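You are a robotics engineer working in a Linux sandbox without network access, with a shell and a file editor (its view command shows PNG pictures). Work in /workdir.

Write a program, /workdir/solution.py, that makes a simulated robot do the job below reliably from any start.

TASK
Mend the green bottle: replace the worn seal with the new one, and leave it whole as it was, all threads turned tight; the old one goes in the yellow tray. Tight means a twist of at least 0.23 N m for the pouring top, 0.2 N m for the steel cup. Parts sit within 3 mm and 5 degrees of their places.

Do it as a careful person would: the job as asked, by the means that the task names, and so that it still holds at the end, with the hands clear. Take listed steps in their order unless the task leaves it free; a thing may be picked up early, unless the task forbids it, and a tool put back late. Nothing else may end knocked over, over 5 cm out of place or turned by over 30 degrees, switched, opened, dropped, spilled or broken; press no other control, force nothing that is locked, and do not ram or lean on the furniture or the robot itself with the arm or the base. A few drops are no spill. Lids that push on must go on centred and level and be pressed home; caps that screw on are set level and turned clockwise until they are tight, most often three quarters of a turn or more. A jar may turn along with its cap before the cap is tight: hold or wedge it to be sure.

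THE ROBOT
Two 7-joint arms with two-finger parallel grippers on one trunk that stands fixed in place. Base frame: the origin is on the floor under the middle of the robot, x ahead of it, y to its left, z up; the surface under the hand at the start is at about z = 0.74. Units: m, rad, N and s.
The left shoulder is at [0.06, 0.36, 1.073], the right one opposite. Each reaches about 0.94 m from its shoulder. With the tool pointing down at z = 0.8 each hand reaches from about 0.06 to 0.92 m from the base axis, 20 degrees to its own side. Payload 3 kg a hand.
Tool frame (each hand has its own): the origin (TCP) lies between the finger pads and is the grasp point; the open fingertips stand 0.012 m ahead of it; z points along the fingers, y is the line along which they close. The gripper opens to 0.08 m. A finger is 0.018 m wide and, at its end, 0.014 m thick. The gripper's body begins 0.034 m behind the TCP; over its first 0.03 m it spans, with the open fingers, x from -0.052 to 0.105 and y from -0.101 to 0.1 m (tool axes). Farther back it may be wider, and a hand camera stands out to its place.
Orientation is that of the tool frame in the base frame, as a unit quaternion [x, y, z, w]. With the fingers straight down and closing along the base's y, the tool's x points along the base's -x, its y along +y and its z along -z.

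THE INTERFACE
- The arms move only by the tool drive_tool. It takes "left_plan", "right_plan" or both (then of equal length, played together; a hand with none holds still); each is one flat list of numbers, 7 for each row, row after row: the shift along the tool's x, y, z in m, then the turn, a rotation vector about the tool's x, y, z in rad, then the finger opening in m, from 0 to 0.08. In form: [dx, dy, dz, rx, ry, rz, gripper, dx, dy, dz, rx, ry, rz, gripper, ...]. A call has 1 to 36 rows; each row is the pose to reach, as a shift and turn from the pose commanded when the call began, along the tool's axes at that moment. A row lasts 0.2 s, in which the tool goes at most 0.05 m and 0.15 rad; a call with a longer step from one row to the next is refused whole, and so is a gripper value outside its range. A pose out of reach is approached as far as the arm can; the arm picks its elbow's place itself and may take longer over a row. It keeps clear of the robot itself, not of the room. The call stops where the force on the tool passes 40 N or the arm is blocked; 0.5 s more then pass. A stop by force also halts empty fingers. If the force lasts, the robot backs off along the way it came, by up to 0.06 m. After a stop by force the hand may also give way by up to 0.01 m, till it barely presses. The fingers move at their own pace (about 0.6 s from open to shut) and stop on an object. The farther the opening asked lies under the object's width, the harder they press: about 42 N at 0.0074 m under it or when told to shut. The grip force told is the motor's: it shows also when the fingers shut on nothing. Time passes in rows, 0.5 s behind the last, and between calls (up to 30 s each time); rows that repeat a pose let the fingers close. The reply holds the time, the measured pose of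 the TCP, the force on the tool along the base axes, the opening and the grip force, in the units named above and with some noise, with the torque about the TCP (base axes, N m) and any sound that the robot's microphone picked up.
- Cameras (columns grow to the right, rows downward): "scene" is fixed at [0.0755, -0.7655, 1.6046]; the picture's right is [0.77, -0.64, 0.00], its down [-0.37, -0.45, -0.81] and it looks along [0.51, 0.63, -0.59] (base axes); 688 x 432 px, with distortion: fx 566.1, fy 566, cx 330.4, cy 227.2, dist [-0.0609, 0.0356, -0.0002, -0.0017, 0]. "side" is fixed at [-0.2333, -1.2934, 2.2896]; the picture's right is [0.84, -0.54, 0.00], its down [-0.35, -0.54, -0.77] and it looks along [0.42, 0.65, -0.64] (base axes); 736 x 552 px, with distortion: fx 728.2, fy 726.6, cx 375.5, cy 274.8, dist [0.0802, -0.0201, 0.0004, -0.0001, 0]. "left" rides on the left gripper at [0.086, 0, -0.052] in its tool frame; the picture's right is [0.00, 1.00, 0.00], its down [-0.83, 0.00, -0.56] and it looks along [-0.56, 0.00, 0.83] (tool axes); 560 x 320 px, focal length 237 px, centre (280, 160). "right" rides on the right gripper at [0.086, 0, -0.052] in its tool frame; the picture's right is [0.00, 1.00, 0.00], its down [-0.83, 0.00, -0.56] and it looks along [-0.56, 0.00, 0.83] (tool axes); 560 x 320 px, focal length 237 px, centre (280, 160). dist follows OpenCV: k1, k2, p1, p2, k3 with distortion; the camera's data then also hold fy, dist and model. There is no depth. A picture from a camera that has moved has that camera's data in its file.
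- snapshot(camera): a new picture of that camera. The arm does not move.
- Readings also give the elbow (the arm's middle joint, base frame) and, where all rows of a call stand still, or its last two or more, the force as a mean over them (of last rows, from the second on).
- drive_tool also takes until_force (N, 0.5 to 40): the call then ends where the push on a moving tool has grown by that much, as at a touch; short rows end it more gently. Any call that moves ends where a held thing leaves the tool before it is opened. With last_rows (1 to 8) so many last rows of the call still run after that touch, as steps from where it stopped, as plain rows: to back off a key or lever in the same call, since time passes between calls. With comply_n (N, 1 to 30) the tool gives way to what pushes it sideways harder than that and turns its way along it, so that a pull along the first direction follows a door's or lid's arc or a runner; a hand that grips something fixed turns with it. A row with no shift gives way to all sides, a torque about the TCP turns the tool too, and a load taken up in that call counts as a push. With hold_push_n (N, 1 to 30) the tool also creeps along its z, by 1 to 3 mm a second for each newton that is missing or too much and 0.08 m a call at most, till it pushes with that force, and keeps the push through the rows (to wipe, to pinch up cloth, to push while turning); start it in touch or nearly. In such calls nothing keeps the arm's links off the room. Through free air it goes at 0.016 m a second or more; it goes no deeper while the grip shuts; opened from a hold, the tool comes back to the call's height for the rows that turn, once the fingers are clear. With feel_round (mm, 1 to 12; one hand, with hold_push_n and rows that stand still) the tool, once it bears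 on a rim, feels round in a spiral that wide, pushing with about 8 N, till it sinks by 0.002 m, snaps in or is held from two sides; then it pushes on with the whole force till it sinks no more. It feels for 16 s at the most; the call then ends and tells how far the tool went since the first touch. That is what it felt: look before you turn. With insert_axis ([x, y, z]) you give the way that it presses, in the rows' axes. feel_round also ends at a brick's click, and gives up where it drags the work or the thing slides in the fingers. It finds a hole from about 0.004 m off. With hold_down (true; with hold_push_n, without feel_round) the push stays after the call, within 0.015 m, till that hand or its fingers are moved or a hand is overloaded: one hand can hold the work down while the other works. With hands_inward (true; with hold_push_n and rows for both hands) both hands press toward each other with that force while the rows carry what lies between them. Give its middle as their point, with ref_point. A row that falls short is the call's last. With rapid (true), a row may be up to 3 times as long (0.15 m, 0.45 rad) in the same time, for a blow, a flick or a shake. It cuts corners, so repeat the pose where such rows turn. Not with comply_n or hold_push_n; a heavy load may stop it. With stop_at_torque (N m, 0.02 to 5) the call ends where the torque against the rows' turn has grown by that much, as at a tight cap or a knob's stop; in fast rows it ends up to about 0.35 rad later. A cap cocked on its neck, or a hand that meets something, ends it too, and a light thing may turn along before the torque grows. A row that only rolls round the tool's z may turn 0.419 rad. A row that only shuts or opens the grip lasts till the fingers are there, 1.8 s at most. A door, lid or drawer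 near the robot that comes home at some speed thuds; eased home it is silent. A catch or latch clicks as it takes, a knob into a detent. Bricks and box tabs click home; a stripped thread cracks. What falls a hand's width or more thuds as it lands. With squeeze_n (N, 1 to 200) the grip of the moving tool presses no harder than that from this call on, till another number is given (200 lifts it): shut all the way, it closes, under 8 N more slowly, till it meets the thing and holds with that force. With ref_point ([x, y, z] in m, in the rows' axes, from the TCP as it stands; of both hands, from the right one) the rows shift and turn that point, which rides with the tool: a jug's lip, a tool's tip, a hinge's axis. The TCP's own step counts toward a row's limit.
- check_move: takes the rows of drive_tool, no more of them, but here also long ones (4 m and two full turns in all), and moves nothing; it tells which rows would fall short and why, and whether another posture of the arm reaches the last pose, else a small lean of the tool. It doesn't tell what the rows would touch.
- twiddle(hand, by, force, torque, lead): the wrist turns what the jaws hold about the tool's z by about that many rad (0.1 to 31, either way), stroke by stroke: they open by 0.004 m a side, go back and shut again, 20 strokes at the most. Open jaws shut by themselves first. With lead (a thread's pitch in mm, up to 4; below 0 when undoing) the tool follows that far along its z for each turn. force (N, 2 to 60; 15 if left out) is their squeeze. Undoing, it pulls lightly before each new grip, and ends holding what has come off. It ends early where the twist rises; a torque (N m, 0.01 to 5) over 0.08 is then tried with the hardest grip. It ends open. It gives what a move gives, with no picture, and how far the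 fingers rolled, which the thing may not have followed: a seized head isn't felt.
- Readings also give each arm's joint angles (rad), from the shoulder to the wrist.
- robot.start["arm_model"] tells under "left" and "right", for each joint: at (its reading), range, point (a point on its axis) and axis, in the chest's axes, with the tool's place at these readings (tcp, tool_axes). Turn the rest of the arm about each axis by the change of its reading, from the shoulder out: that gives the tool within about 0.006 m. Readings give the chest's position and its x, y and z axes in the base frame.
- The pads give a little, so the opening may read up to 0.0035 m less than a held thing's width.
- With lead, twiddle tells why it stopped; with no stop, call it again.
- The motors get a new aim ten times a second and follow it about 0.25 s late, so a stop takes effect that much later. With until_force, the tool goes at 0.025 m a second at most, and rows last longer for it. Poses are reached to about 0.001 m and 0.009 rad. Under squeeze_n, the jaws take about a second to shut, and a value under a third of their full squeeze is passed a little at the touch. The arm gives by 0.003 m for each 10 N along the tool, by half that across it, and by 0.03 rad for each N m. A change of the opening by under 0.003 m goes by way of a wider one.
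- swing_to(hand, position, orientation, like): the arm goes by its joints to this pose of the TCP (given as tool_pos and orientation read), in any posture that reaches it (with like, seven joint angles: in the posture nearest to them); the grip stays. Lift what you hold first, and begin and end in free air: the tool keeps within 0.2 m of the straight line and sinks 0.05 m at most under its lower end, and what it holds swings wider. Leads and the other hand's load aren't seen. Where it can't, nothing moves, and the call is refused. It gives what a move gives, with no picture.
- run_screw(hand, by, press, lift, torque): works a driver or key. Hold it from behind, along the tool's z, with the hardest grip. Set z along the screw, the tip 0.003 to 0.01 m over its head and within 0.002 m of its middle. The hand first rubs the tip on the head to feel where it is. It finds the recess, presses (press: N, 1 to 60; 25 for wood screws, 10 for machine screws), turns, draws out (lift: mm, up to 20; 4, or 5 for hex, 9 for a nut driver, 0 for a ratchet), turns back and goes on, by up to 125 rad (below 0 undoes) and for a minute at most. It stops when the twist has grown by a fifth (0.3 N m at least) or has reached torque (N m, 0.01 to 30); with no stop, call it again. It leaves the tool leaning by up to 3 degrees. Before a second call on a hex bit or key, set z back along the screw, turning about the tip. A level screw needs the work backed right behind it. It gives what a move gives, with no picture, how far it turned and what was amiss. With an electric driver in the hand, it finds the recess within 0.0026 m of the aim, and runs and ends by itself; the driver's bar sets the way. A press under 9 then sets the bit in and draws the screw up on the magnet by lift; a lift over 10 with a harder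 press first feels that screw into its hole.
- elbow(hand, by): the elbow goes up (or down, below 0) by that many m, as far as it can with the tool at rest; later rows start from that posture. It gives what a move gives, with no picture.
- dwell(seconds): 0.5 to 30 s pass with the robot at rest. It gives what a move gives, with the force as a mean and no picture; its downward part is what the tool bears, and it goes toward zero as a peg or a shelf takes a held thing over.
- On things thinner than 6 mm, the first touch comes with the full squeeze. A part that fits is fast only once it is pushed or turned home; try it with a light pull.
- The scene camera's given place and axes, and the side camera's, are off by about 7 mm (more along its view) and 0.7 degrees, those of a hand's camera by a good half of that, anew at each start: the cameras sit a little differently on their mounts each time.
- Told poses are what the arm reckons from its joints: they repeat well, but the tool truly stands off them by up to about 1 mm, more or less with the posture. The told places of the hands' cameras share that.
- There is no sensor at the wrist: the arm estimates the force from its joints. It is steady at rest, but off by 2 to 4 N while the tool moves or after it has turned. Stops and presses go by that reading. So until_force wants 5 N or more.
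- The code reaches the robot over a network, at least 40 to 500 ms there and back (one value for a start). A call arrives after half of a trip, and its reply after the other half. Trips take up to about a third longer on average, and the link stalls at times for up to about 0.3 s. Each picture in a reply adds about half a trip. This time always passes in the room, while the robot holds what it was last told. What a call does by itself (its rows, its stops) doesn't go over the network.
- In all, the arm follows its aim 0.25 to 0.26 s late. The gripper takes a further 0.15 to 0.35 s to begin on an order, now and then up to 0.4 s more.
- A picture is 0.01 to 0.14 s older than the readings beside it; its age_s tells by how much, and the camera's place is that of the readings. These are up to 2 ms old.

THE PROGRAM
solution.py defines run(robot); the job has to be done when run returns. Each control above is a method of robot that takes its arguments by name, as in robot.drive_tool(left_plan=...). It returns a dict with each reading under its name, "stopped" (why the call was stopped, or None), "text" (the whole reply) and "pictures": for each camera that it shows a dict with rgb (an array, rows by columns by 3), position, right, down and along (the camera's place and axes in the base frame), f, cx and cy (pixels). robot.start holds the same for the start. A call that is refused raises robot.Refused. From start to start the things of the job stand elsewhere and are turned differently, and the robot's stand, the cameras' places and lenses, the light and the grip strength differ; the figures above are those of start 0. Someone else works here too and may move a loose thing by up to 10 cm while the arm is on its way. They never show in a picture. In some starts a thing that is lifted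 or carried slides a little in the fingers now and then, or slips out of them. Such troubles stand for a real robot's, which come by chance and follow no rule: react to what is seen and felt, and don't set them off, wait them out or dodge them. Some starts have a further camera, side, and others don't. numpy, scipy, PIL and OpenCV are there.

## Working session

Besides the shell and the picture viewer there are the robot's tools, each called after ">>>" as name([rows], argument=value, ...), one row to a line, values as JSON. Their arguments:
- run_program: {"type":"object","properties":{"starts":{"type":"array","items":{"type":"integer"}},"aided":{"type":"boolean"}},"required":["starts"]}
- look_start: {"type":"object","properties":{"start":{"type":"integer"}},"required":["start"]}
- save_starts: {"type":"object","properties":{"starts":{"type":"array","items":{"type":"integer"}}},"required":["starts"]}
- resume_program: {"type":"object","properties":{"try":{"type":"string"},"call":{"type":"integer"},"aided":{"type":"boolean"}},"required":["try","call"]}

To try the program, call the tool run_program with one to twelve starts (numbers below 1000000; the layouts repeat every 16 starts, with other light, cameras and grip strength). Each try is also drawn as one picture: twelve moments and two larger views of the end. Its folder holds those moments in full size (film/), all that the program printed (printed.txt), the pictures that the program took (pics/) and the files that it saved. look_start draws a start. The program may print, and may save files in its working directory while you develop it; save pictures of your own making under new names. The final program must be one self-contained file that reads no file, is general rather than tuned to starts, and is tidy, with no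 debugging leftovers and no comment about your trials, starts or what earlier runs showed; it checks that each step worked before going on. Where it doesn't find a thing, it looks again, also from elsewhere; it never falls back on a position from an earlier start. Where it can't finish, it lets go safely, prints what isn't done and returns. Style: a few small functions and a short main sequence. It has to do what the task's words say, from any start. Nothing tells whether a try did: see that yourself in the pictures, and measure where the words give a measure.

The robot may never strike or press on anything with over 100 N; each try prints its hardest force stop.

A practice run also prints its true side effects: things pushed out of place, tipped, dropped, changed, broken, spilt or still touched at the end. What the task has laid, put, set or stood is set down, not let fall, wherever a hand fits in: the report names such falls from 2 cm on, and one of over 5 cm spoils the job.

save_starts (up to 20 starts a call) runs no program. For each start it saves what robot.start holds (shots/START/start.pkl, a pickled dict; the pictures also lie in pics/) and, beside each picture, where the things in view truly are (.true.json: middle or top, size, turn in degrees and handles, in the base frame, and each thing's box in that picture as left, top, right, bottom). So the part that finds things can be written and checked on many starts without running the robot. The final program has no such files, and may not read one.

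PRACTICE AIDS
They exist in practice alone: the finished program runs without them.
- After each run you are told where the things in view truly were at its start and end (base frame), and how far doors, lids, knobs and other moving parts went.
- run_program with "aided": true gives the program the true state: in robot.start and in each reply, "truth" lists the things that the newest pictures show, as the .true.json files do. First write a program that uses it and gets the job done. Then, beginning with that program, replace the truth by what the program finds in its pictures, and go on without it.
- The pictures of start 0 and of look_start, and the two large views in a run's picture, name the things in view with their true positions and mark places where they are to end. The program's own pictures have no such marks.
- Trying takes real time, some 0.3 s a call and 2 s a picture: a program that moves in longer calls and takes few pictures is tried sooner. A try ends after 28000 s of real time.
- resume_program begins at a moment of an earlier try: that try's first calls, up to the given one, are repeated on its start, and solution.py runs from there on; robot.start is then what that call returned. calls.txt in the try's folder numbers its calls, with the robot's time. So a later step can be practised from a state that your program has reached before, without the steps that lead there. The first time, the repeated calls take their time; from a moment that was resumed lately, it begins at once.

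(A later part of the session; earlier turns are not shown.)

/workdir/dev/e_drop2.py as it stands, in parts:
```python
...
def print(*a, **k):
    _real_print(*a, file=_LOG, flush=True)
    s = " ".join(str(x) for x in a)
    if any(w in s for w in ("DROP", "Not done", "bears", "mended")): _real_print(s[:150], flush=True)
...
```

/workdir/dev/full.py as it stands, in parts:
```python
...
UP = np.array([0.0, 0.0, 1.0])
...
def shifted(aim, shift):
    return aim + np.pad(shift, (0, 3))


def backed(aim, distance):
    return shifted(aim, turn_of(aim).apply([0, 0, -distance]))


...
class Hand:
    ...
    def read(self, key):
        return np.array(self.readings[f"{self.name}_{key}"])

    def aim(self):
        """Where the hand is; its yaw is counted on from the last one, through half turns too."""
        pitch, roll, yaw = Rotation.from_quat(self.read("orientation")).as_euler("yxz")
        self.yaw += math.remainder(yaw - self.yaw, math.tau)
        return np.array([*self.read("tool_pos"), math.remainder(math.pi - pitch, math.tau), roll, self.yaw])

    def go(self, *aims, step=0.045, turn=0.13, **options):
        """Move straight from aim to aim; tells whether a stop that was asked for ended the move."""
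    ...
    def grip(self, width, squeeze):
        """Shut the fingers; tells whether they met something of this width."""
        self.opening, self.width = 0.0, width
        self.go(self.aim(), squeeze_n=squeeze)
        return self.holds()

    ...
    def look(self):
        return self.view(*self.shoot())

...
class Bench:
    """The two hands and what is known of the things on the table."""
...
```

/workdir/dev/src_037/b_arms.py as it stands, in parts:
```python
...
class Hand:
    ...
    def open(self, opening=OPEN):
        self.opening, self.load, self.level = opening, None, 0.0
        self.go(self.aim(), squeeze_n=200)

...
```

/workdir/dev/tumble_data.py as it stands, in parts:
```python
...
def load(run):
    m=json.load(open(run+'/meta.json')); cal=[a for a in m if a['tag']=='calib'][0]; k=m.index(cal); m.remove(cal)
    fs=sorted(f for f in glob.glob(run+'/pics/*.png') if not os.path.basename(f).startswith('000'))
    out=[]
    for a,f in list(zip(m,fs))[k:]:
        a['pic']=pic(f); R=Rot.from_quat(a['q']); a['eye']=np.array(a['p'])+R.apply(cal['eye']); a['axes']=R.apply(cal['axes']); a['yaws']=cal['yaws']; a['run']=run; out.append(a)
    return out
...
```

```bash
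cd /workdir && for s in 141 147 149; do echo == $s; ls runs/037_start$s/pics | grep png | tr '\n' ' '; echo; done; python - <<'E'
import glob, re
from PIL import Image, ImageDraw
for s in (141,147,149):
    d=f'runs/037_start{s}'
    fs=[f for f in sorted(glob.glob(d+'/pics/*.png')) if 'left' in f or 'right' in f]
    fs=fs[8:]
    W,H=280,160
    cols=6
    rows=(len(fs)+cols-1)//cols
    sheet=Image.new('RGB',(cols*W,rows*H))
    for i,f in enumerate(fs):
        im=Image.open(f).convert('RGB').resize((W,H))
        ImageDraw.Draw(im).text((3,3),f.split('/')[-1],fill=(255,0,0))
        sheet.paste(im,((i%cols)*W,(i//cols)*H))
    sheet.save(f'dev/sheet_{s}.png')
    print(s,len(fs))
E
```

```text
== 141
000_left.png 000_right.png 000_scene.png 000_side.png 006_left.png 009_left.png 013_left.png 019_right.png 023_right.png 026_right.png 036_right.png 039_right.png 048_right.png 055_right.png 065_right.png 068_right.png 076_left.png 121_left.png 133_left.png 136_left.png 140_left.png 146_left.png 153_left.png 157_left.png 164_left.png 170_left.png 175_left.png 211_left.png 218_left.png 222_left.png 231_left.png 234_left.png 240_left.png 245_left.png 249_left.png 252_left.png 259_left.png 265_left.png 269_left.png 274_left.png 277_left.png 284_left.png 334_left.png 338_left.png 343_left.png 346_left.png 352_left.png 401_left.png 
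== 147
000_left.png 000_right.png 000_scene.png 000_side.png 006_left.png 009_left.png 013_left.png 019_right.png 023_right.png 026_right.png 036_right.png 039_right.png 047_right.png 054_right.png 063_right.png 067_right.png 076_left.png 116_left.png 123_left.png 130_left.png 133_left.png 136_left.png 150_left.png 153_left.png 156_left.png 162_right.png 165_right.png 169_right.png 177_left.png 188_left.png 203_left.png 211_right.png 214_right.png 221_left.png 256_left.png 263_left.png 267_left.png 276_left.png 279_left.png 285_left.png 289_left.png 294_left.png 297_left.png 303_left.png 309_left.png 314_left.png 318_left.png 321_left.png 328_left.png 380_left.png 384_left.png 388_left.png 391_left.png 398_left.png 447_left.png 
== 149
000_left.png 000_right.png 000_scene.png 000_side.png 006_left.png 009_left.png 013_left.png 019_right.png 023_right.png 026_right.png 036_right.png 039_right.png 052_right.png 055_right.png 063_right.png 070_right.png 080_right.png 083_right.png 091_left.png 131_left.png 138_left.png 142_left.png 180_left.png 187_left.png 191_left.png 200_left.png 203_left.png 210_left.png 214_left.png 219_left.png 222_left.png 229_left.png 235_left.png 239_left.png 244_left.png 247_left.png 256_left.png 260_left.png 264_left.png 270_left.png 321_left.png 325_left.png 330_left.png 333_left.png 339_left.png 389_left.png 
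141 38
147 45
149 36
```

View /workdir/dev/sheet_147.png

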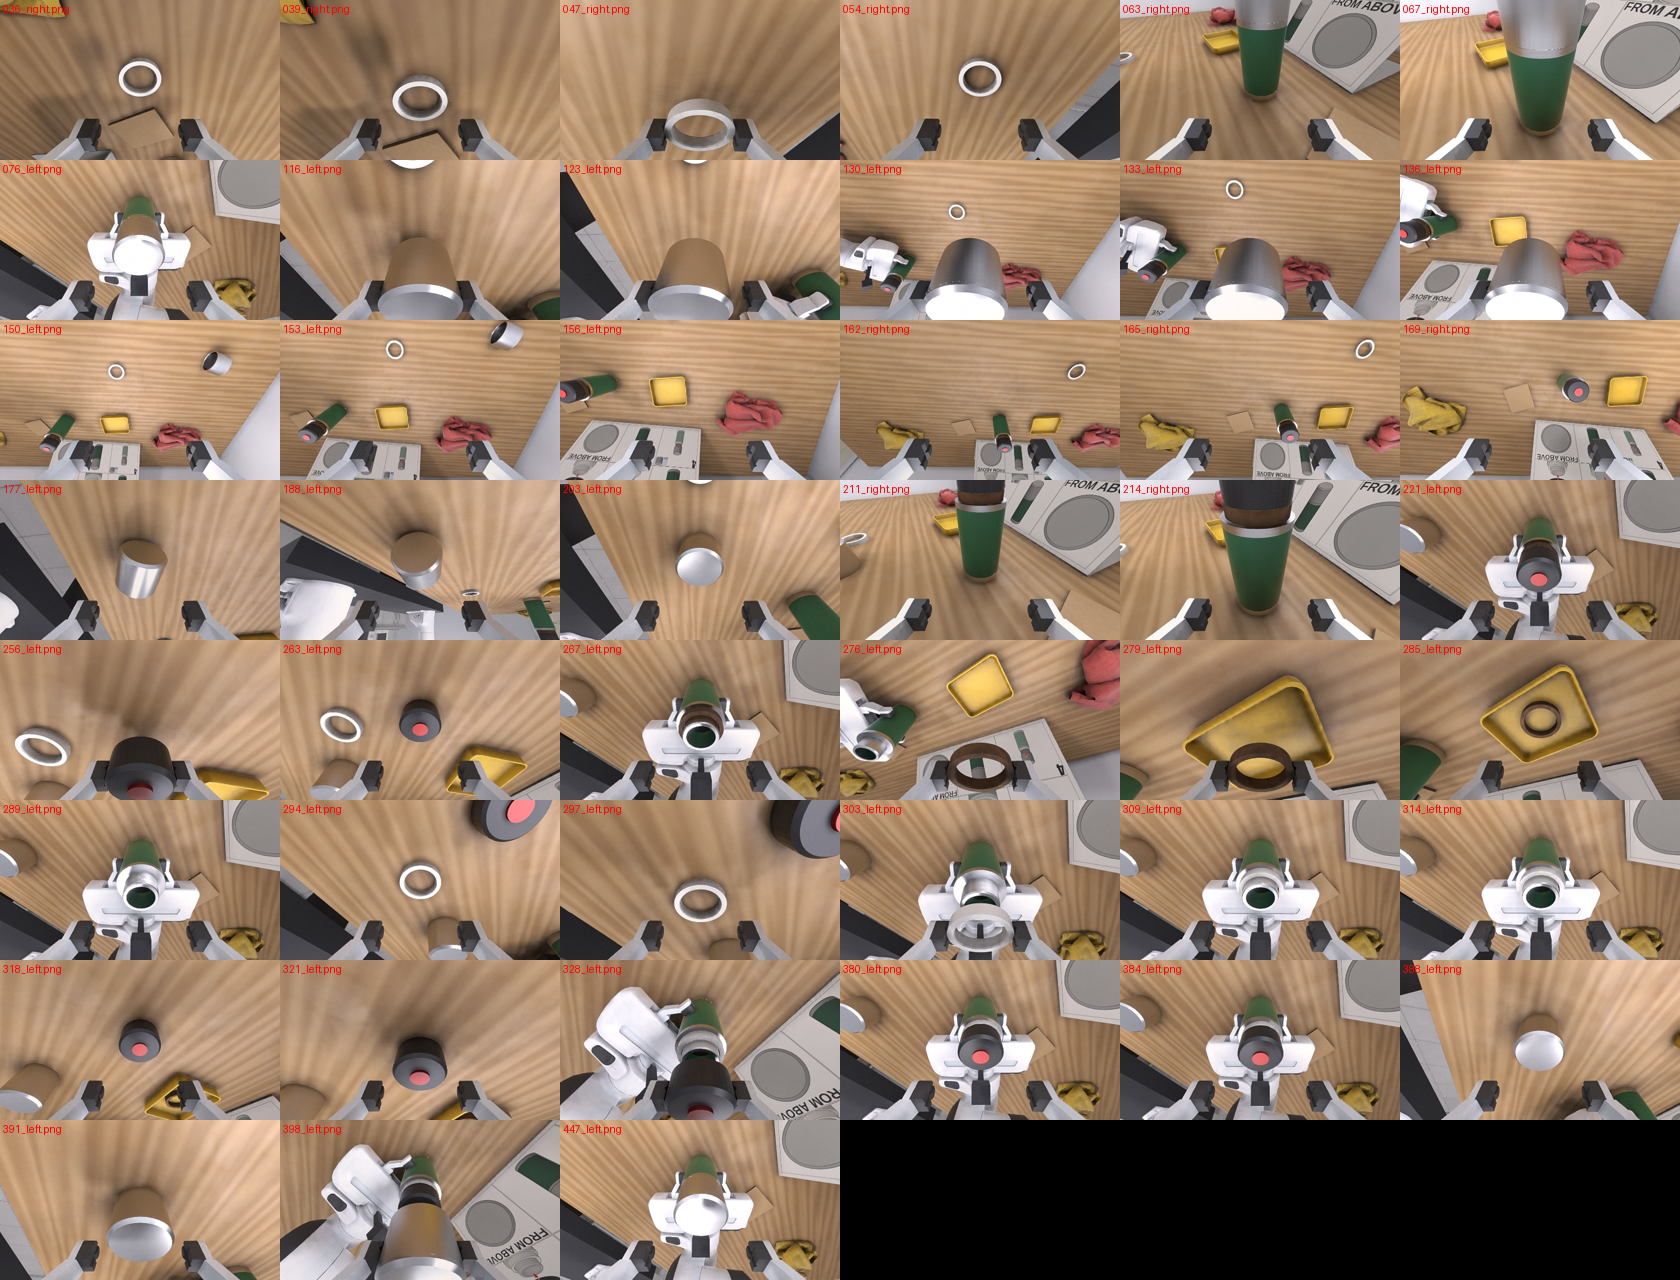

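View /workdir/dev/sheet_149.png

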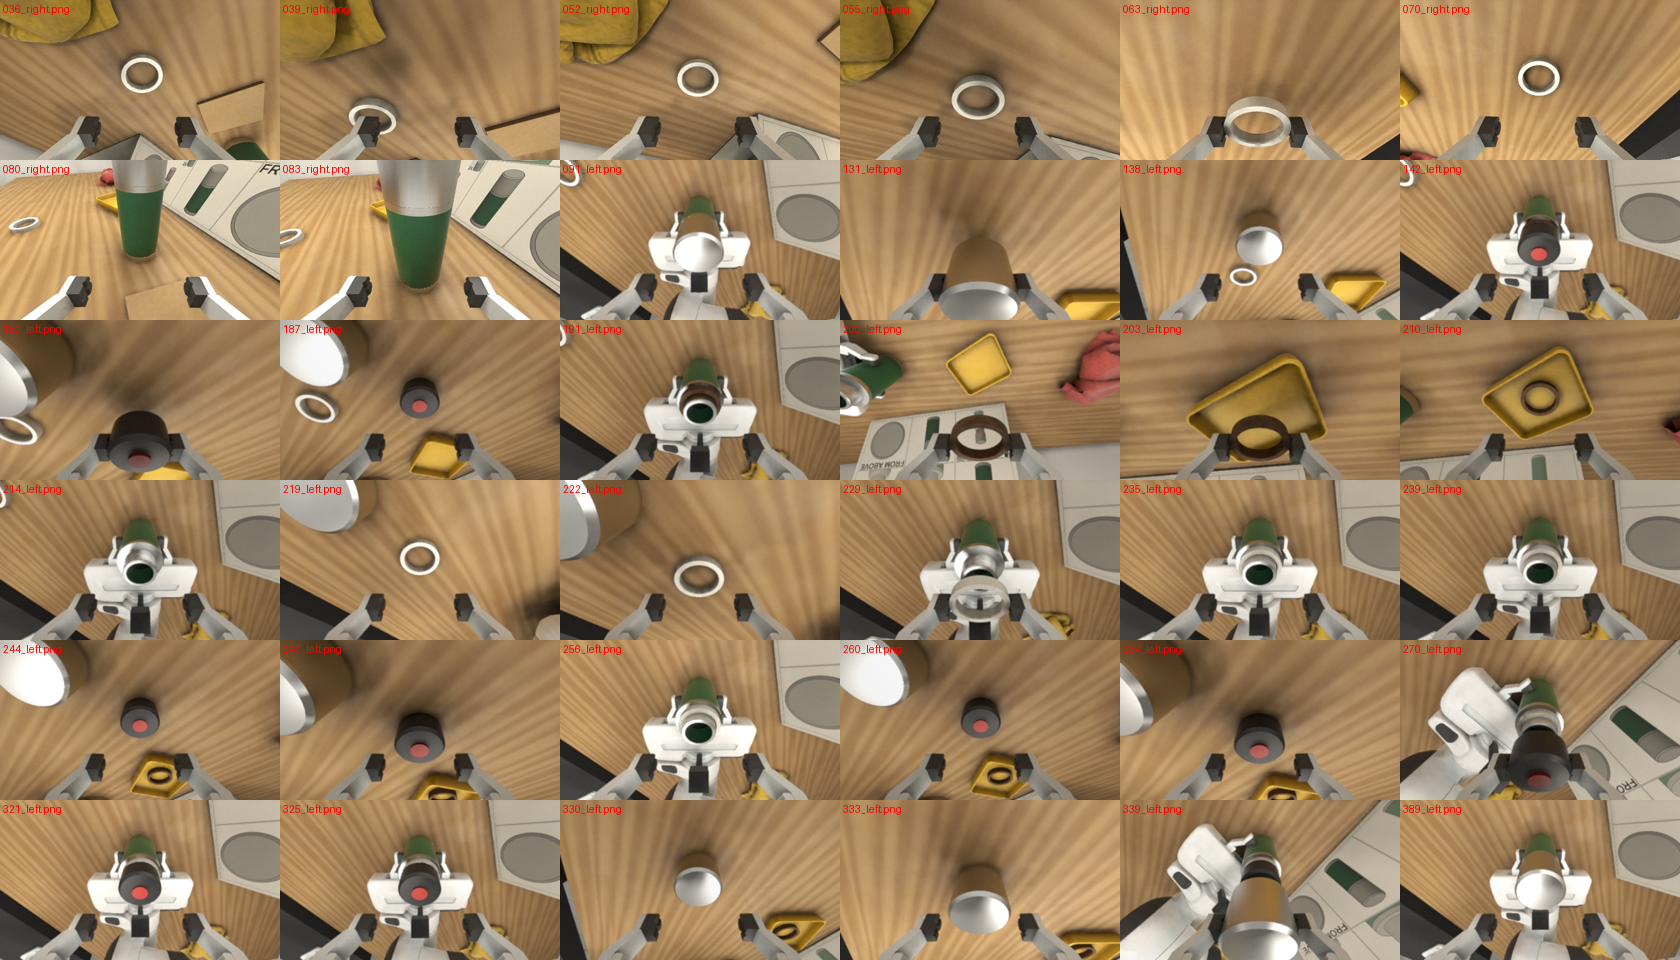

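View /workdir/dev/sheet_141.png

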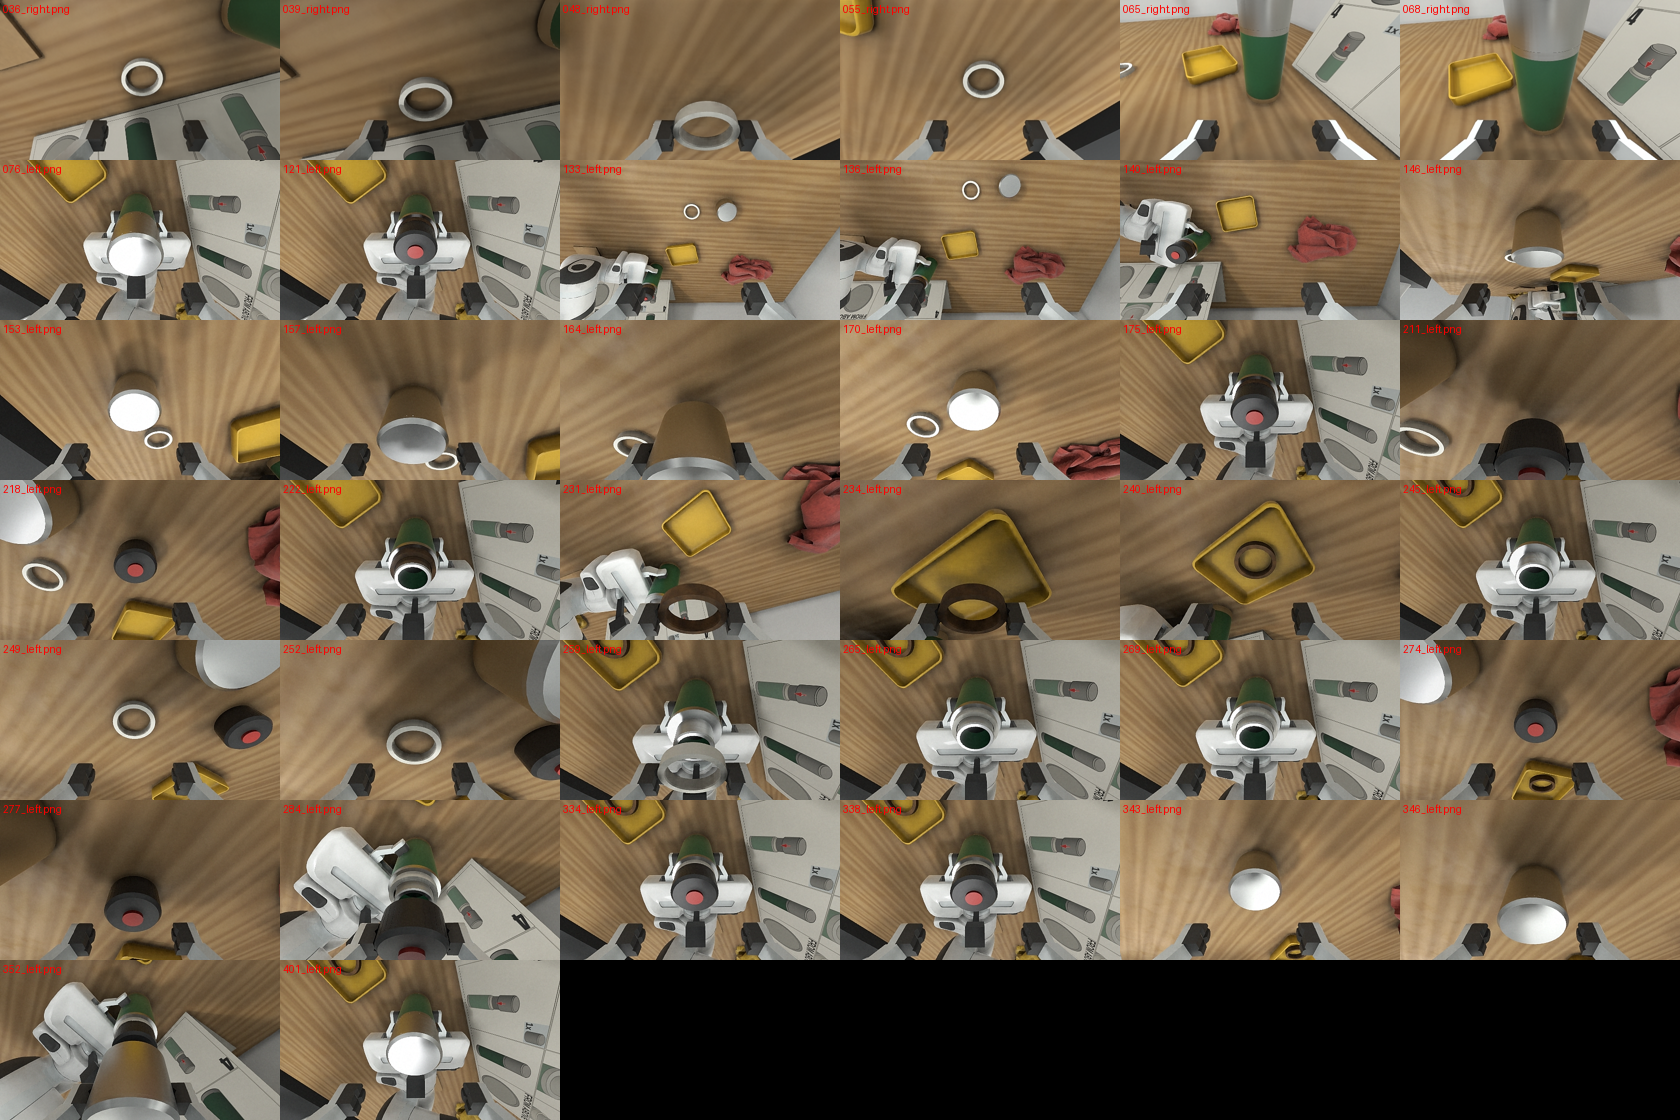

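```bash
cd /workdir && sed -n 108,152p runs/037_start147/calls.txt | tr '\n' ';'; echo; python - <<'E'
from PIL import Image, ImageDraw
import json
d='runs/037_start147/pics/'
fs=['116','123','130','133','136','150']
sheet=Image.new('RGB',(1680,640))
for i,f in enumerate(fs):
    im=Image.open(d+f+'_left.png').convert('RGB')
    ImageDraw.Draw(im).text((3,3),f,fill=(255,0,0))
    sheet.paste(im,((i%3)*560,(i//3)*320))
    try:
        j=json.load(open(d+f+'_left.json')); print(f,{k:j[k] for k in j if k in('position','along','age_s')})
    except Exception as e: print(e)
sheet.save('dev/sheet_147b.png')
E
ls runs/037_start147/pics | head -20; ls runs/037_start147/film
```

```text
108 167.9 s dwell;109 167.9 s snapshot;110 169.7 s drive_tool;111 170.8 s dwell;112 170.9 s snapshot;113 173.7 s drive_tool;114 191.4 s drive_tool;115 193.0 s drive_tool;116 194.3 s drive_tool;117 196.3 s drive_tool;118 198.9 s swing_to;119 200.8 s drive_tool;120 201.6 s drive_tool;121 203.9 s drive_tool;122 205.0 s dwell;123 205.1 s snapshot;124 206.6 s drive_tool;125 207.7 s dwell;126 207.8 s snapshot;127 209.7 s drive_tool;128 210.8 s dwell;129 210.8 s snapshot;130 213.6 s drive_tool;131 215.9 s drive_tool;132 218.3 s drive_tool;133 219.3 s dwell;134 219.4 s snapshot;135 221.2 s drive_tool;136 222.2 s dwell;137 222.3 s snapshot;138 224.1 s drive_tool;139 225.1 s dwell;140 225.2 s snapshot;141 228.0 s drive_tool;142 259.1 s drive_tool;143 260.3 s drive_tool;144 261.4 s drive_tool;145 265.4 s drive_tool;146 266.5 s dwell;147 266.5 s snapshot;148 272.1 s drive_tool;149 273.8 s drive_tool;150 274.6 s drive_tool;151 275.4 s drive_tool;152 276.5 s drive_tool;
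116 {'position': [0.4441, 0.0975, 0.8564], 'along': [-0.0248, -0.5613, -0.8273], 'age_s': 0.1}
123 {'position': [0.4435, 0.0955, 0.9034], 'along': [-0.025, -0.5615, -0.8271], 'age_s': 0.098}
130 {'position': [0.2938, 0.2, 1.1314], 'along': [0.5616, -0.0012, -0.8274], 'age_s': 0.103}
133 {'position': [0.4236, 0.2001, 1.1447], 'along': [0.4286, 0.0003, -0.9035], 'age_s': 0.105}
136 {'position': [0.5927, 0.2004, 1.1558], 'along': [0.2955, -0.0058, -0.9553], 'age_s': 0.1}
150 {'position': [0.2943, 0.1999, 1.1329], 'along': [0.5609, 0.0041, -0.8278], 'age_s': 0.111}
000_left.json
000_left.png
000_right.json
000_right.png
000_scene.json
000_scene.png
000_side.json
000_side.png
006_left.json
006_left.png
009_left.json
009_left.png
013_left.json
013_left.png
019_right.json
019_right.png
023_right.json
023_right.png
026_right.json
026_right.png
00_0s.png
01_22s.png
02_49s.png
03_87s.png
04_113s.png
05_145s.png
06_191s.png
07_259s.png
08_330s.png
09_456s.png
10_561s.png
11_674s.png
```

View /workdir/dev/sheet_147b.png

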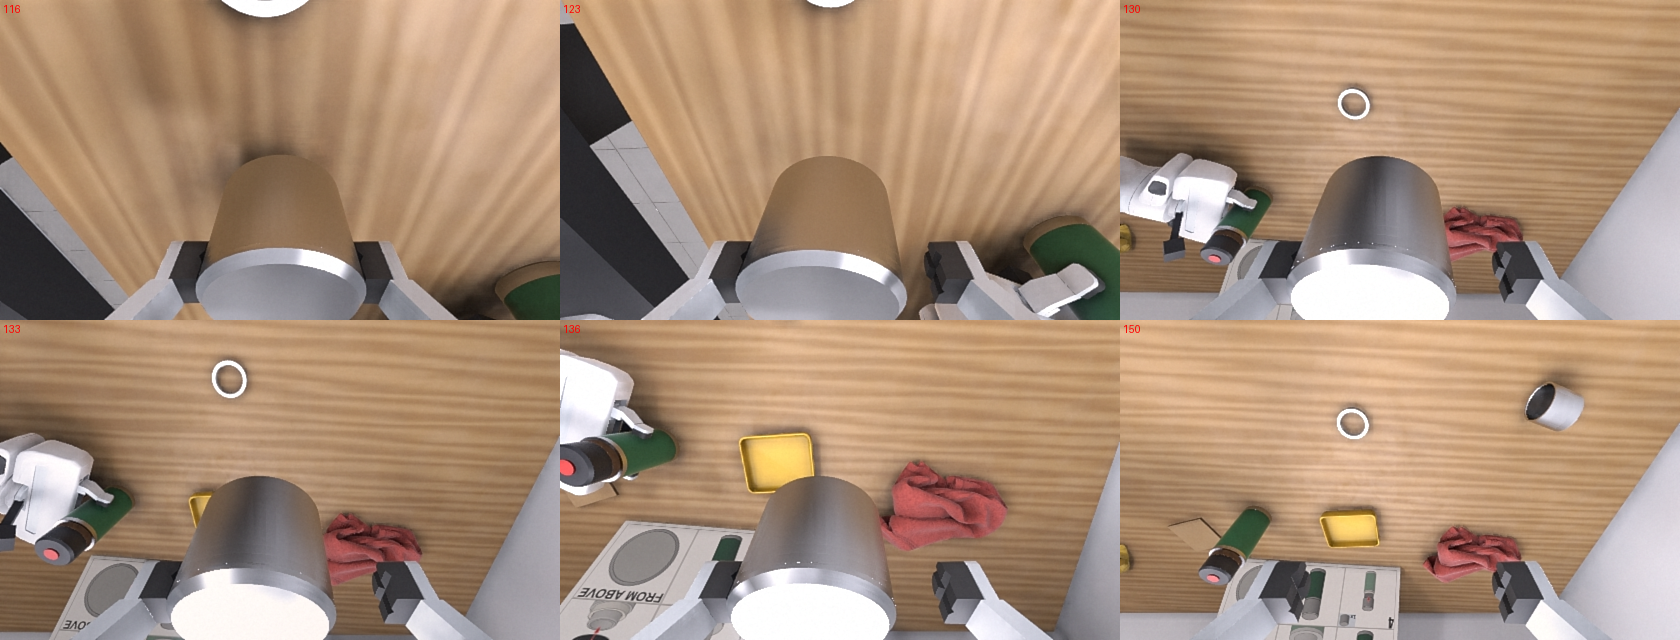

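```bash
cd /workdir; sed -n 86,113p runs/037_start147/calls.txt | tr '\n' ';'; echo; cat dev/hooks.py; echo ------; cat dev/quiet.py dev/cap.py; ls dev | tr '\n' ' '
```

```text
86 135.0 s drive_tool;87 136.5 s drive_tool;88 138.2 s drive_tool;89 140.0 s drive_tool;90 141.5 s drive_tool;91 144.9 s drive_tool;92 147.7 s drive_tool;93 148.8 s dwell;94 148.8 s snapshot;95 150.3 s drive_tool;96 152.7 s drive_tool;97 153.8 s drive_tool;98 155.2 s drive_tool;99 156.2 s dwell;100 156.3 s snapshot;101 157.9 s drive_tool;102 159.7 s drive_tool;103 160.4 s drive_tool;104 164.0 s drive_tool;105 165.0 s dwell;106 165.1 s snapshot;107 166.8 s drive_tool;108 167.9 s dwell;109 167.9 s snapshot;110 169.7 s drive_tool;111 170.8 s dwell;112 170.9 s snapshot;113 173.7 s drive_tool;


# ================================================================ dev logging (not in the final program)
import json, sys, time, functools
np.set_printoptions(precision=4, suppress=True, linewidth=170)
_TR, _META, _ST = {}, [], {}
_TN = {"bottle": "vacuum bottle", "neck": "vacuum bottle"}
_HALF = {"new seal": 0.005, "worn seal": 0.005, "pouring top": 0.015, "steel cup": 0.0255, "bottle": 0.0685, "neck": 0.0685 - 0.115}
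def _t(): return "%6.1f" % _ST["bench"].worker.readings["time_s"]
def _true(shape):
    t = _TR.get(_TN.get(shape.name, shape.name))
    return None if not t or not t.get("centre") else (np.array(t["centre"]) - _HALF[shape.name] * UP, t.get("tilt"), t.get("yaw"))
def _err(shape, pose):
    t = _true(shape)
    return "" if t is None else "err %s tilt %.1f/%s" % (((pose[:3] - t[0]) * 1e3).round(1), tilt(pose), t[1])
_call = Hand.call
def call(self, control, **a):
    s = _call(self, control, **a); b = _ST["bench"]; r = self.readings
    loads = [_TN.get(h.load.name, h.load.name) for h in (b.worker, b.holder) if h.load]
    for th in r.pop("truth", None) or []:
        n, p = th["name"], th.get("centre")
        if n in _TR and p and _TR[n].get("centre") and n not in loads and np.linalg.norm(np.array(p) - _TR[n]["centre"]) > 0.005:
            print(_t(), "      ** moved", n, _TR[n]["centre"], "->", p, "tilt", th.get("tilt"))
        _TR[n] = th
    if self.load and _true(self.load) is not None:
        t = _true(self.load); here = self.aim(); rel = turn_of(here).inv().apply(t[0] - here[:3]); old = _ST.get(self.name)
        if old is None or old[2] is not self.load or np.linalg.norm(rel - old[0]) > 0.002 or abs(t[1] - old[1]) > 1:
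            print(_t(), "      ++ in hand", self.load.name, (rel * 1e3).round(1), "tilt", t[1], "at", here[:3]); _ST[self.name] = rel, t[1], self.load
    extra = [l.split("; the commanded")[0].replace("the force on the tool changed by as much as was asked", "FORCE")[:200] for l in r["text"].split("\n") if l and not l.startswith(("time_s", "left", "right", "chest", "hardest press", "stops so far"))] if control != "snapshot" else []
    if extra: print(_t(), "      >>", self.name, extra, "F", self.read("ft_force"), "p", self.read("tool_pos"))
    if control == "snapshot":
        f = sys._getframe(); names = []
        while f: names.append(f.f_code.co_name); f = f.f_back
        _META.append(dict(tag="/".join(n for n in names[1:12] if n not in ("call", "shoot", "look", "w", "persist", "run", "_run"))[:60], hand=self.name, t=r["time_s"], p=list(self.read("tool_pos")), q=list(self.read("orientation")), w=float(self.read("grip_width")), truth={k: {x: v.get(x) for x in ("centre", "yaw", "tilt")} for k, v in _TR.items()}))
        json.dump(_META, open("meta.json", "w"))
    return s
Hand.call = call
def _wrap(name, show, owner=None):
    f = getattr(owner, name) if owner else globals()[name]
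    def w(*a, **k):
        out = f(*a, **k); msg = show(out, *a)
        if msg: print(_t(), "   ", name, msg, flush=True)
        return out
    setattr(owner, name, w) if owner else globals().__setitem__(name, w)
_deg = lambda aim: None if aim is None else (np.degrees(aim[[3, 5]]).round(0).tolist())
_wrap("measure", lambda o, sh, *a: "%s %s like %.2f %s" % (sh.name, o[0][:3], o[1], _err(sh, o[0])))
_wrap("spot", lambda o, sh, v, *a: len(v) > 1 and o[1] > 0.25 and "%s %s score %.2f %s" % (sh.name, o[0][:2], o[1], _err(sh, o[0])))
_wrap("find_tray", lambda o, v: "%s true %s" % (None if o is None else o.mean(0)[:2], (_TR.get("scrap tray") or {}).get("top")))
_wrap("see_load", lambda o, h: "%s hang %.1f tilt %.1f %s" % (h.load.name, (h.aim()[2] - o[2]) * 1e3, tilt(o), _err(h.load, o)), Hand)
_wrap("grip", lambda o, h, sh, sq: (not o or sys._getframe(2).f_code.co_name != "regrip") and "%s %s %s w %.4f f %.1f" % (h.name, sh, o, h.read("grip_width"), h.read("grip_force")), Hand)
_wrap("best_grip", lambda o, b, h, p, pose, *a: "%s %s %s cost %.2f lean,yaw %s" % (h.name, p.name, pose[:2], o[0], _deg(o[1])))
_wrap("choose_azimuth", lambda o, b, p: "%.0f (bearing %.0f)" % (math.degrees(o), math.degrees(b.holder.bearing(p))))
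_wrap("slide_bottle", lambda o, b, p: "%s" % p[:2])
def _lowered(o, h, pose, place, clear):
    t, bt = _true(h.load), _true(BOTTLE)
    return "%s off %s F %s" % (h.load.name, ((h.aim() - o)[:3] * 1e3).round(1), h.read("ft_force")) + ("" if t is None else " true %s tilt %s to bottle %s" % (t[0], t[1], ((t[0] - bt[0])[:2] * 1e3).round(1)))
_wrap("lower", _lowered)
def _state(b, cap):
    t, bt = _true(cap), _true(BOTTLE)
    return "wound %.0f Tz %.2f %.2f F %s" % (math.degrees(b.fitted[cap]), b.worker.read("wrist_torque")[2], b.holder.read("wrist_torque")[2], b.worker.read("ft_force")) + ("" if t is None else " true z %.4f yaw %s tilt %s bottle z %.4f yaw %s" % (t[0][2], t[2], t[1], bt[0][2], bt[2]))
_wrap("screw", lambda o, b, cap, ang: ("%s %s" % (o, _state(b, cap))) if abs(ang) > 0.2 else _ST.setdefault("nips", []).append(round(b.holder.aim()[5] * 1e3)))
_wrap("nip", lambda o, b, cap: "%.2f %s %s" % (o, [round(b.holder.aim()[5] * 1e3) - v for v in _ST.pop("nips")], _state(b, cap)))
_persist = persist
def persist(bench, step, *parts):
    _ST["bench"] = bench; print(_t(), "STEP", step.__name__, [p.name for p in parts], "cpu %.0f" % time.process_time(), flush=True)
    return _persist(bench, step, *parts)
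------

_real_print, _LOG = print, open("log.txt", "w")
def print(*a, **k):
    _real_print(*a, file=_LOG, flush=True)
    s = " ".join(str(x) for x in a)
    if any(w in s for w in ("DROP", "RESULT", "Not done", "bears", "mended")): _real_print(s[:150], flush=True)

_call3 = Hand.call
def call(self, control, **a):
    if self.readings["time_s"] > 1300: raise RuntimeError("dev time cap")
    return _call3(self, control, **a)
Hand.call = call
aid.py ba.py ba_cup.pkl ba_cup.py ba_geo.py ba_geo2.py ba_pad.py ba_pad2.py c.png cal.py cap.py chg.png chg1.png data.py e1.py e10.py e11.py e2.py e3.py e4.py e5.py e6.py e7.py e8.py e9.py e_drop.py e_drop2.py e_lean.py e_neck.py e_odd.py e_r131.py e_resume.py e_retray.py e_tumble.py e_tumble2.py ev.sh full.py hooks.py kin.py lg.sh lib0.py m127.png m129.png m131.png mont.py mount.pkl off.py quiet.py sheet_141.png sheet_147.png sheet_147b.png sheet_149.png solution_037.py src_019 src_030 src_037 sub.py t1.py t_131.py t_anyway.py t_anyway2.py t_b.py t_change.py t_fore.py t_m2.py t_m3.py t_m4.py t_meas.py t_nov.py t_odd.py t_odd2.py t_pad.py t_plan.py t_recheck.py t_sb.py t_sight.py t_survey.py t_tint.py t_tsurvey.py t_tumble.py tumble_data.py v1.py vis.py 
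```

```bash
cd /workdir && cat > dev/e_cling.py <<'E'


def run(robot):
    bench = Bench(robot)
    hand = bench.worker
    hand.opening = 0.0
    def show(tag):
        r = hand.readings
        t = [th for th in r.get("truth", []) if th["name"] == "steel cup"]
        extra = [l for l in r["text"].split("\n") if l and not l.startswith(("time_s", "left", "right", "chest", "stops so far"))]
        print("%6.1f" % r["time_s"], tag, "p", hand.read("tool_pos"), "F", hand.read("ft_force"), "T", hand.read("wrist_torque"), "w", hand.read("grip_width"), "g", hand.read("grip_force"),
              [(th.get("centre"), th.get("tilt")) for th in t], extra)
    show("start")
    hand.look(); show("look")
    down = hand.aim()
    hand.open(0.072); show("open")
    hand.look(); show("look")
    hand.go(backed(hand.aim(), 0.02), step=0.02); show("up2")
    hand.look(); show("look")
    hand.go(backed(hand.aim(), 0.05), step=0.02); show("up7")
    hand.look(); show("look")
E
cat dev/full.py dev/e_cling.py > solution.py
```

```text
(no output)
```

>>> resume_program(try="037_start147", call=96, aided=true)

```text
start 147: the program ran to its end; ended at 160 s after 11 calls; force stops 0; side effects: tea flask is still touched; flask cup is still touched; picture: runs/038_start147/film.png
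truly, at the start (base frame, m): vacuum bottle middle [0.677, -0.126, 0.808], turned -80.0 degrees; new seal middle [0.695, -0.391, 0.745], turned -71.0 degrees; steel cup middle [0.677, -0.126, 0.881], turned -80.0 degrees; scrap tray top [0.685, 0.09, 0.744], turned -87.0 degrees; seal card middle [0.716, -0.275, 0.743], turned -74.0 degrees; yellow tray middle [0.685, 0.09, 0.751], turned -87.0 degrees; yellow baby t-shirt middle [0.773, -0.579, 0.763], its own corners (two of the hem, then the upper outer ends) [[0.829, -0.628, 0.775], [0.677, -0.63, 0.742], [0.759, -0.484, 0.741], [0.848, -0.611, 0.767]], the middle of its top edge [0.84, -0.625, 0.742], 25% lying open; leaflet middle [0.913, -0.017, 0.873], turned -95.0 degrees
truly, at the end (base frame, m): vacuum bottle middle [0.655, -0.115, 0.809], turned -81.0 degrees; new seal middle [0.439, 0.12, 0.745], turned -47.0 degrees; pouring top middle [0.655, -0.115, 0.88], turned -81.0 degrees; steel cup middle [0.433, 0.009, 0.836], turned -58.0 degrees; worn seal middle [0.655, -0.115, 0.86], turned -81.0 degrees; scrap tray top [0.685, 0.09, 0.744], turned -87.0 degrees; seal card middle [0.716, -0.275, 0.743], turned -74.0 degrees; yellow tray middle [0.685, 0.09, 0.751], turned -87.0 degrees; leaflet middle [0.913, -0.017, 0.873], turned -95.0 degrees
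 152.7 start p [0.4397 0.0091 0.7814] F [ 0.4 -1.1  3. ] T [ 0.23  0.14 -0.11] w 0.0585 g 32.1 [([0.44, 0.009, 0.766], 1)] ["stopped in row 8 (left hand): the force on the tool changed by as much as was asked; the commanded pose now lies on the row's line, as far along as the tool got"]
 153.7 look p [0.4397 0.009  0.7814] F [ 0.5 -1.4  2.3] T [ 0.22  0.12 -0.1 ] w 0.0585 g 31.4 [([0.44, 0.009, 0.766], 1)] ['taken']
 154.8 open p [0.4397 0.0091 0.7813] F [ 0.4 -1.3  1.7] T [ 0.21  0.11 -0.09] w 0.0725 g 0.1 [([0.433, 0.009, 0.767], 2)] []
 155.9 look p [0.4397 0.009  0.7813] F [ 0.4 -1.3  1.7] T [ 0.21  0.09 -0.09] w 0.0725 g 0.1 [([0.433, 0.009, 0.767], 2)] ['taken']
 156.9 up2 p [0.4395 0.009  0.8009] F [-0.1 -2.5  0.7] T [ 0.15 -0.06 -0.19] w 0.0725 g 0.0 [([0.433, 0.009, 0.786], 2)] []
 158.0 look p [0.4396 0.0089 0.8008] F [-0.2 -2.2  0.9] T [ 0.13 -0.06 -0.18] w 0.0725 g 0.0 [([0.433, 0.009, 0.786], 2)] ['taken']
 159.3 up7 p [0.4396 0.0092 0.8513] F [-1.5 -2.6 -0.3] T [ 0.21 -0.11 -0.21] w 0.0725 g 0.0 [([0.433, 0.009, 0.836], 2)] []
 160.3 look p [0.4397 0.0091 0.8513] F [-1.3 -3.   0. ] T [ 0.27 -0.08 -0.2 ] w 0.0725 g 0.0 [([0.433, 0.009, 0.836], 2)] ['taken']
```

```bash
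cd /workdir && cat > dev/e_cling.py <<'E'


def run(robot):
    bench = Bench(robot)
    hand = bench.worker
    hand.opening = 0.0
    def show(tag):
        r = hand.readings
        t = [th for th in r.get("truth", []) if th["name"] == "steel cup"]
        extra = [l[:70] for l in r["text"].split("\n") if l and not l.startswith(("time_s", "left", "right", "chest", "stops so far"))]
        print("%6.1f" % r["time_s"], tag, "p", hand.read("tool_pos"), "F", hand.read("ft_force"), "w", hand.read("grip_width"), "g", hand.read("grip_force"),
              [(th.get("centre"), th.get("tilt")) for th in t], extra)
    def test():
        hand.go(backed(hand.aim(), 0.02), step=0.02); show("  up2")
        hand.look()
        hand.go(backed(hand.aim(), -0.02), step=0.004); show("  down")
    down = hand.aim()
    hand.open(0.072); show("open")
    test()
    hand.grip(0.06, 25); show("A regrip")
    hand.open(0.072); show("open")
    test()
    hand.go(shifted(hand.aim(), -0.01 * UP), step=0.002, until_force=7); show("B press 7")
    test()
    hand.go(shifted(hand.aim(), -0.01 * UP), step=0.002, until_force=15); show("B press 15")
    test()
    hand.go(shifted(hand.aim(), -0.015 * UP), step=0.002, until_force=25); show("B press 25")
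    test()
E
cat dev/full.py dev/e_cling.py > solution.py
```

```text
(no output)
```

>>> resume_program(try="037_start147", call=96, aided=true)

```text
start 147: the program ran to its end; ended at 181 s after 26 calls; force stops 0; side effects: tea flask is still touched; flask cup is still touched; picture: runs/039_start147/film.png
truly, at the start (base frame, m): vacuum bottle middle [0.677, -0.126, 0.808], turned -80.0 degrees; new seal middle [0.695, -0.391, 0.745], turned -71.0 degrees; steel cup middle [0.677, -0.126, 0.881], turned -80.0 degrees; scrap tray top [0.685, 0.09, 0.744], turned -87.0 degrees; seal card middle [0.716, -0.275, 0.743], turned -74.0 degrees; yellow tray middle [0.685, 0.09, 0.751], turned -87.0 degrees; yellow baby t-shirt middle [0.773, -0.579, 0.763], its own corners (two of the hem, then the upper outer ends) [[0.829, -0.628, 0.775], [0.677, -0.63, 0.742], [0.759, -0.484, 0.741], [0.848, -0.611, 0.767]], the middle of its top edge [0.84, -0.625, 0.742], 25% lying open; leaflet middle [0.913, -0.017, 0.873], turned -95.0 degrees
truly, at the end (base frame, m): vacuum bottle middle [0.655, -0.115, 0.809], turned -81.0 degrees; new seal middle [0.439, 0.12, 0.745], turned -47.0 degrees; pouring top middle [0.655, -0.115, 0.88], turned -81.0 degrees; steel cup middle [0.439, 0.009, 0.765], turned -59.0 degrees; worn seal middle [0.655, -0.115, 0.86], turned -81.0 degrees; scrap tray top [0.685, 0.09, 0.744], turned -87.0 degrees; seal card middle [0.716, -0.275, 0.743], turned -74.0 degrees; yellow tray middle [0.685, 0.09, 0.751], turned -87.0 degrees; leaflet middle [0.913, -0.017, 0.873], turned -95.0 degrees
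 153.8 open p [0.4396 0.0091 0.7813] F [ 0.4 -1.7  1.6] w 0.0725 g 0.2 [([0.433, 0.01, 0.766], 2)] []
 154.6   up2 p [0.4392 0.0096 0.801 ] F [-0.7 -1.7  0.5] w 0.0725 g 0.1 [([0.433, 0.01, 0.786], 2)] []
 157.3   down p [0.4398 0.0097 0.7813] F [-0.4 -1.8  3.2] w 0.0725 g 0.0 [([0.433, 0.01, 0.766], 2)] []
 158.9 A regrip p [0.4397 0.0097 0.7811] F [-0.1 -1.3  2.2] w 0.0586 g 25.2 [([0.44, 0.009, 0.766], 0)] []
 160.0 open p [0.4397 0.0097 0.7812] F [-0.1 -1.7  2. ] w 0.0726 g 0.1 [([0.439, 0.009, 0.765], 0)] []
 161.0   up2 p [0.4395 0.0096 0.801 ] F [-0.6 -1.3  0.3] w 0.0726 g 0.0 [([0.439, 0.009, 0.765], 0)] []
 163.9   down p [0.4394 0.0095 0.7808] F [-0.6 -1.4  1. ] w 0.0726 g 0.0 [([0.439, 0.009, 0.765], 0)] []
 165.7 B press 7 p [0.44   0.0093 0.7713] F [-0.7  0.7  0. ] w 0.0726 g 0.0 [([0.439, 0.009, 0.765], 0)] []
 166.6   up2 p [0.4398 0.0095 0.7915] F [-0.6  1.8 -0.4] w 0.0726 g 0.1 [([0.439, 0.009, 0.765], 0)] []
 169.6   down p [0.4398 0.0089 0.7715] F [-0.9  0.2  0.3] w 0.0726 g 0.1 [([0.439, 0.009, 0.765], 0)] []
 171.3 B press 15 p [0.4395 0.0092 0.7615] F [ 1.2 -0.7  0.3] w 0.0726 g 0.1 [([0.439, 0.009, 0.765], 0)] []
 172.3   up2 p [0.4396 0.0093 0.7817] F [ 0.9 -0.1 -1.2] w 0.0726 g 0.0 [([0.439, 0.009, 0.765], 0)] []
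 175.2   down p [0.4399 0.0096 0.7611] F [1.1 0.2 0.7] w 0.0726 g 0.1 [([0.439, 0.009, 0.765], 0)] []
 177.5 B press 25 p [0.4398 0.0087 0.7572] F [-0.1  1.2  1.3] w 0.0726 g 0.1 [([0.439, 0.009, 0.765], 0)] ['stopped in row 8 (left hand): the force on the tool changed by as much']
 178.4   up2 p [0.4398 0.0098 0.7769] F [-0.1 -0.5 -2.6] w 0.0726 g 0.0 [([0.439, 0.009, 0.765], 0)] []
 181.2   down p [0.4403 0.0094 0.7576] F [-0.8  0.5 -0.2] w 0.0726 g 0.0 [([0.439, 0.009, 0.765], 0)] []
```

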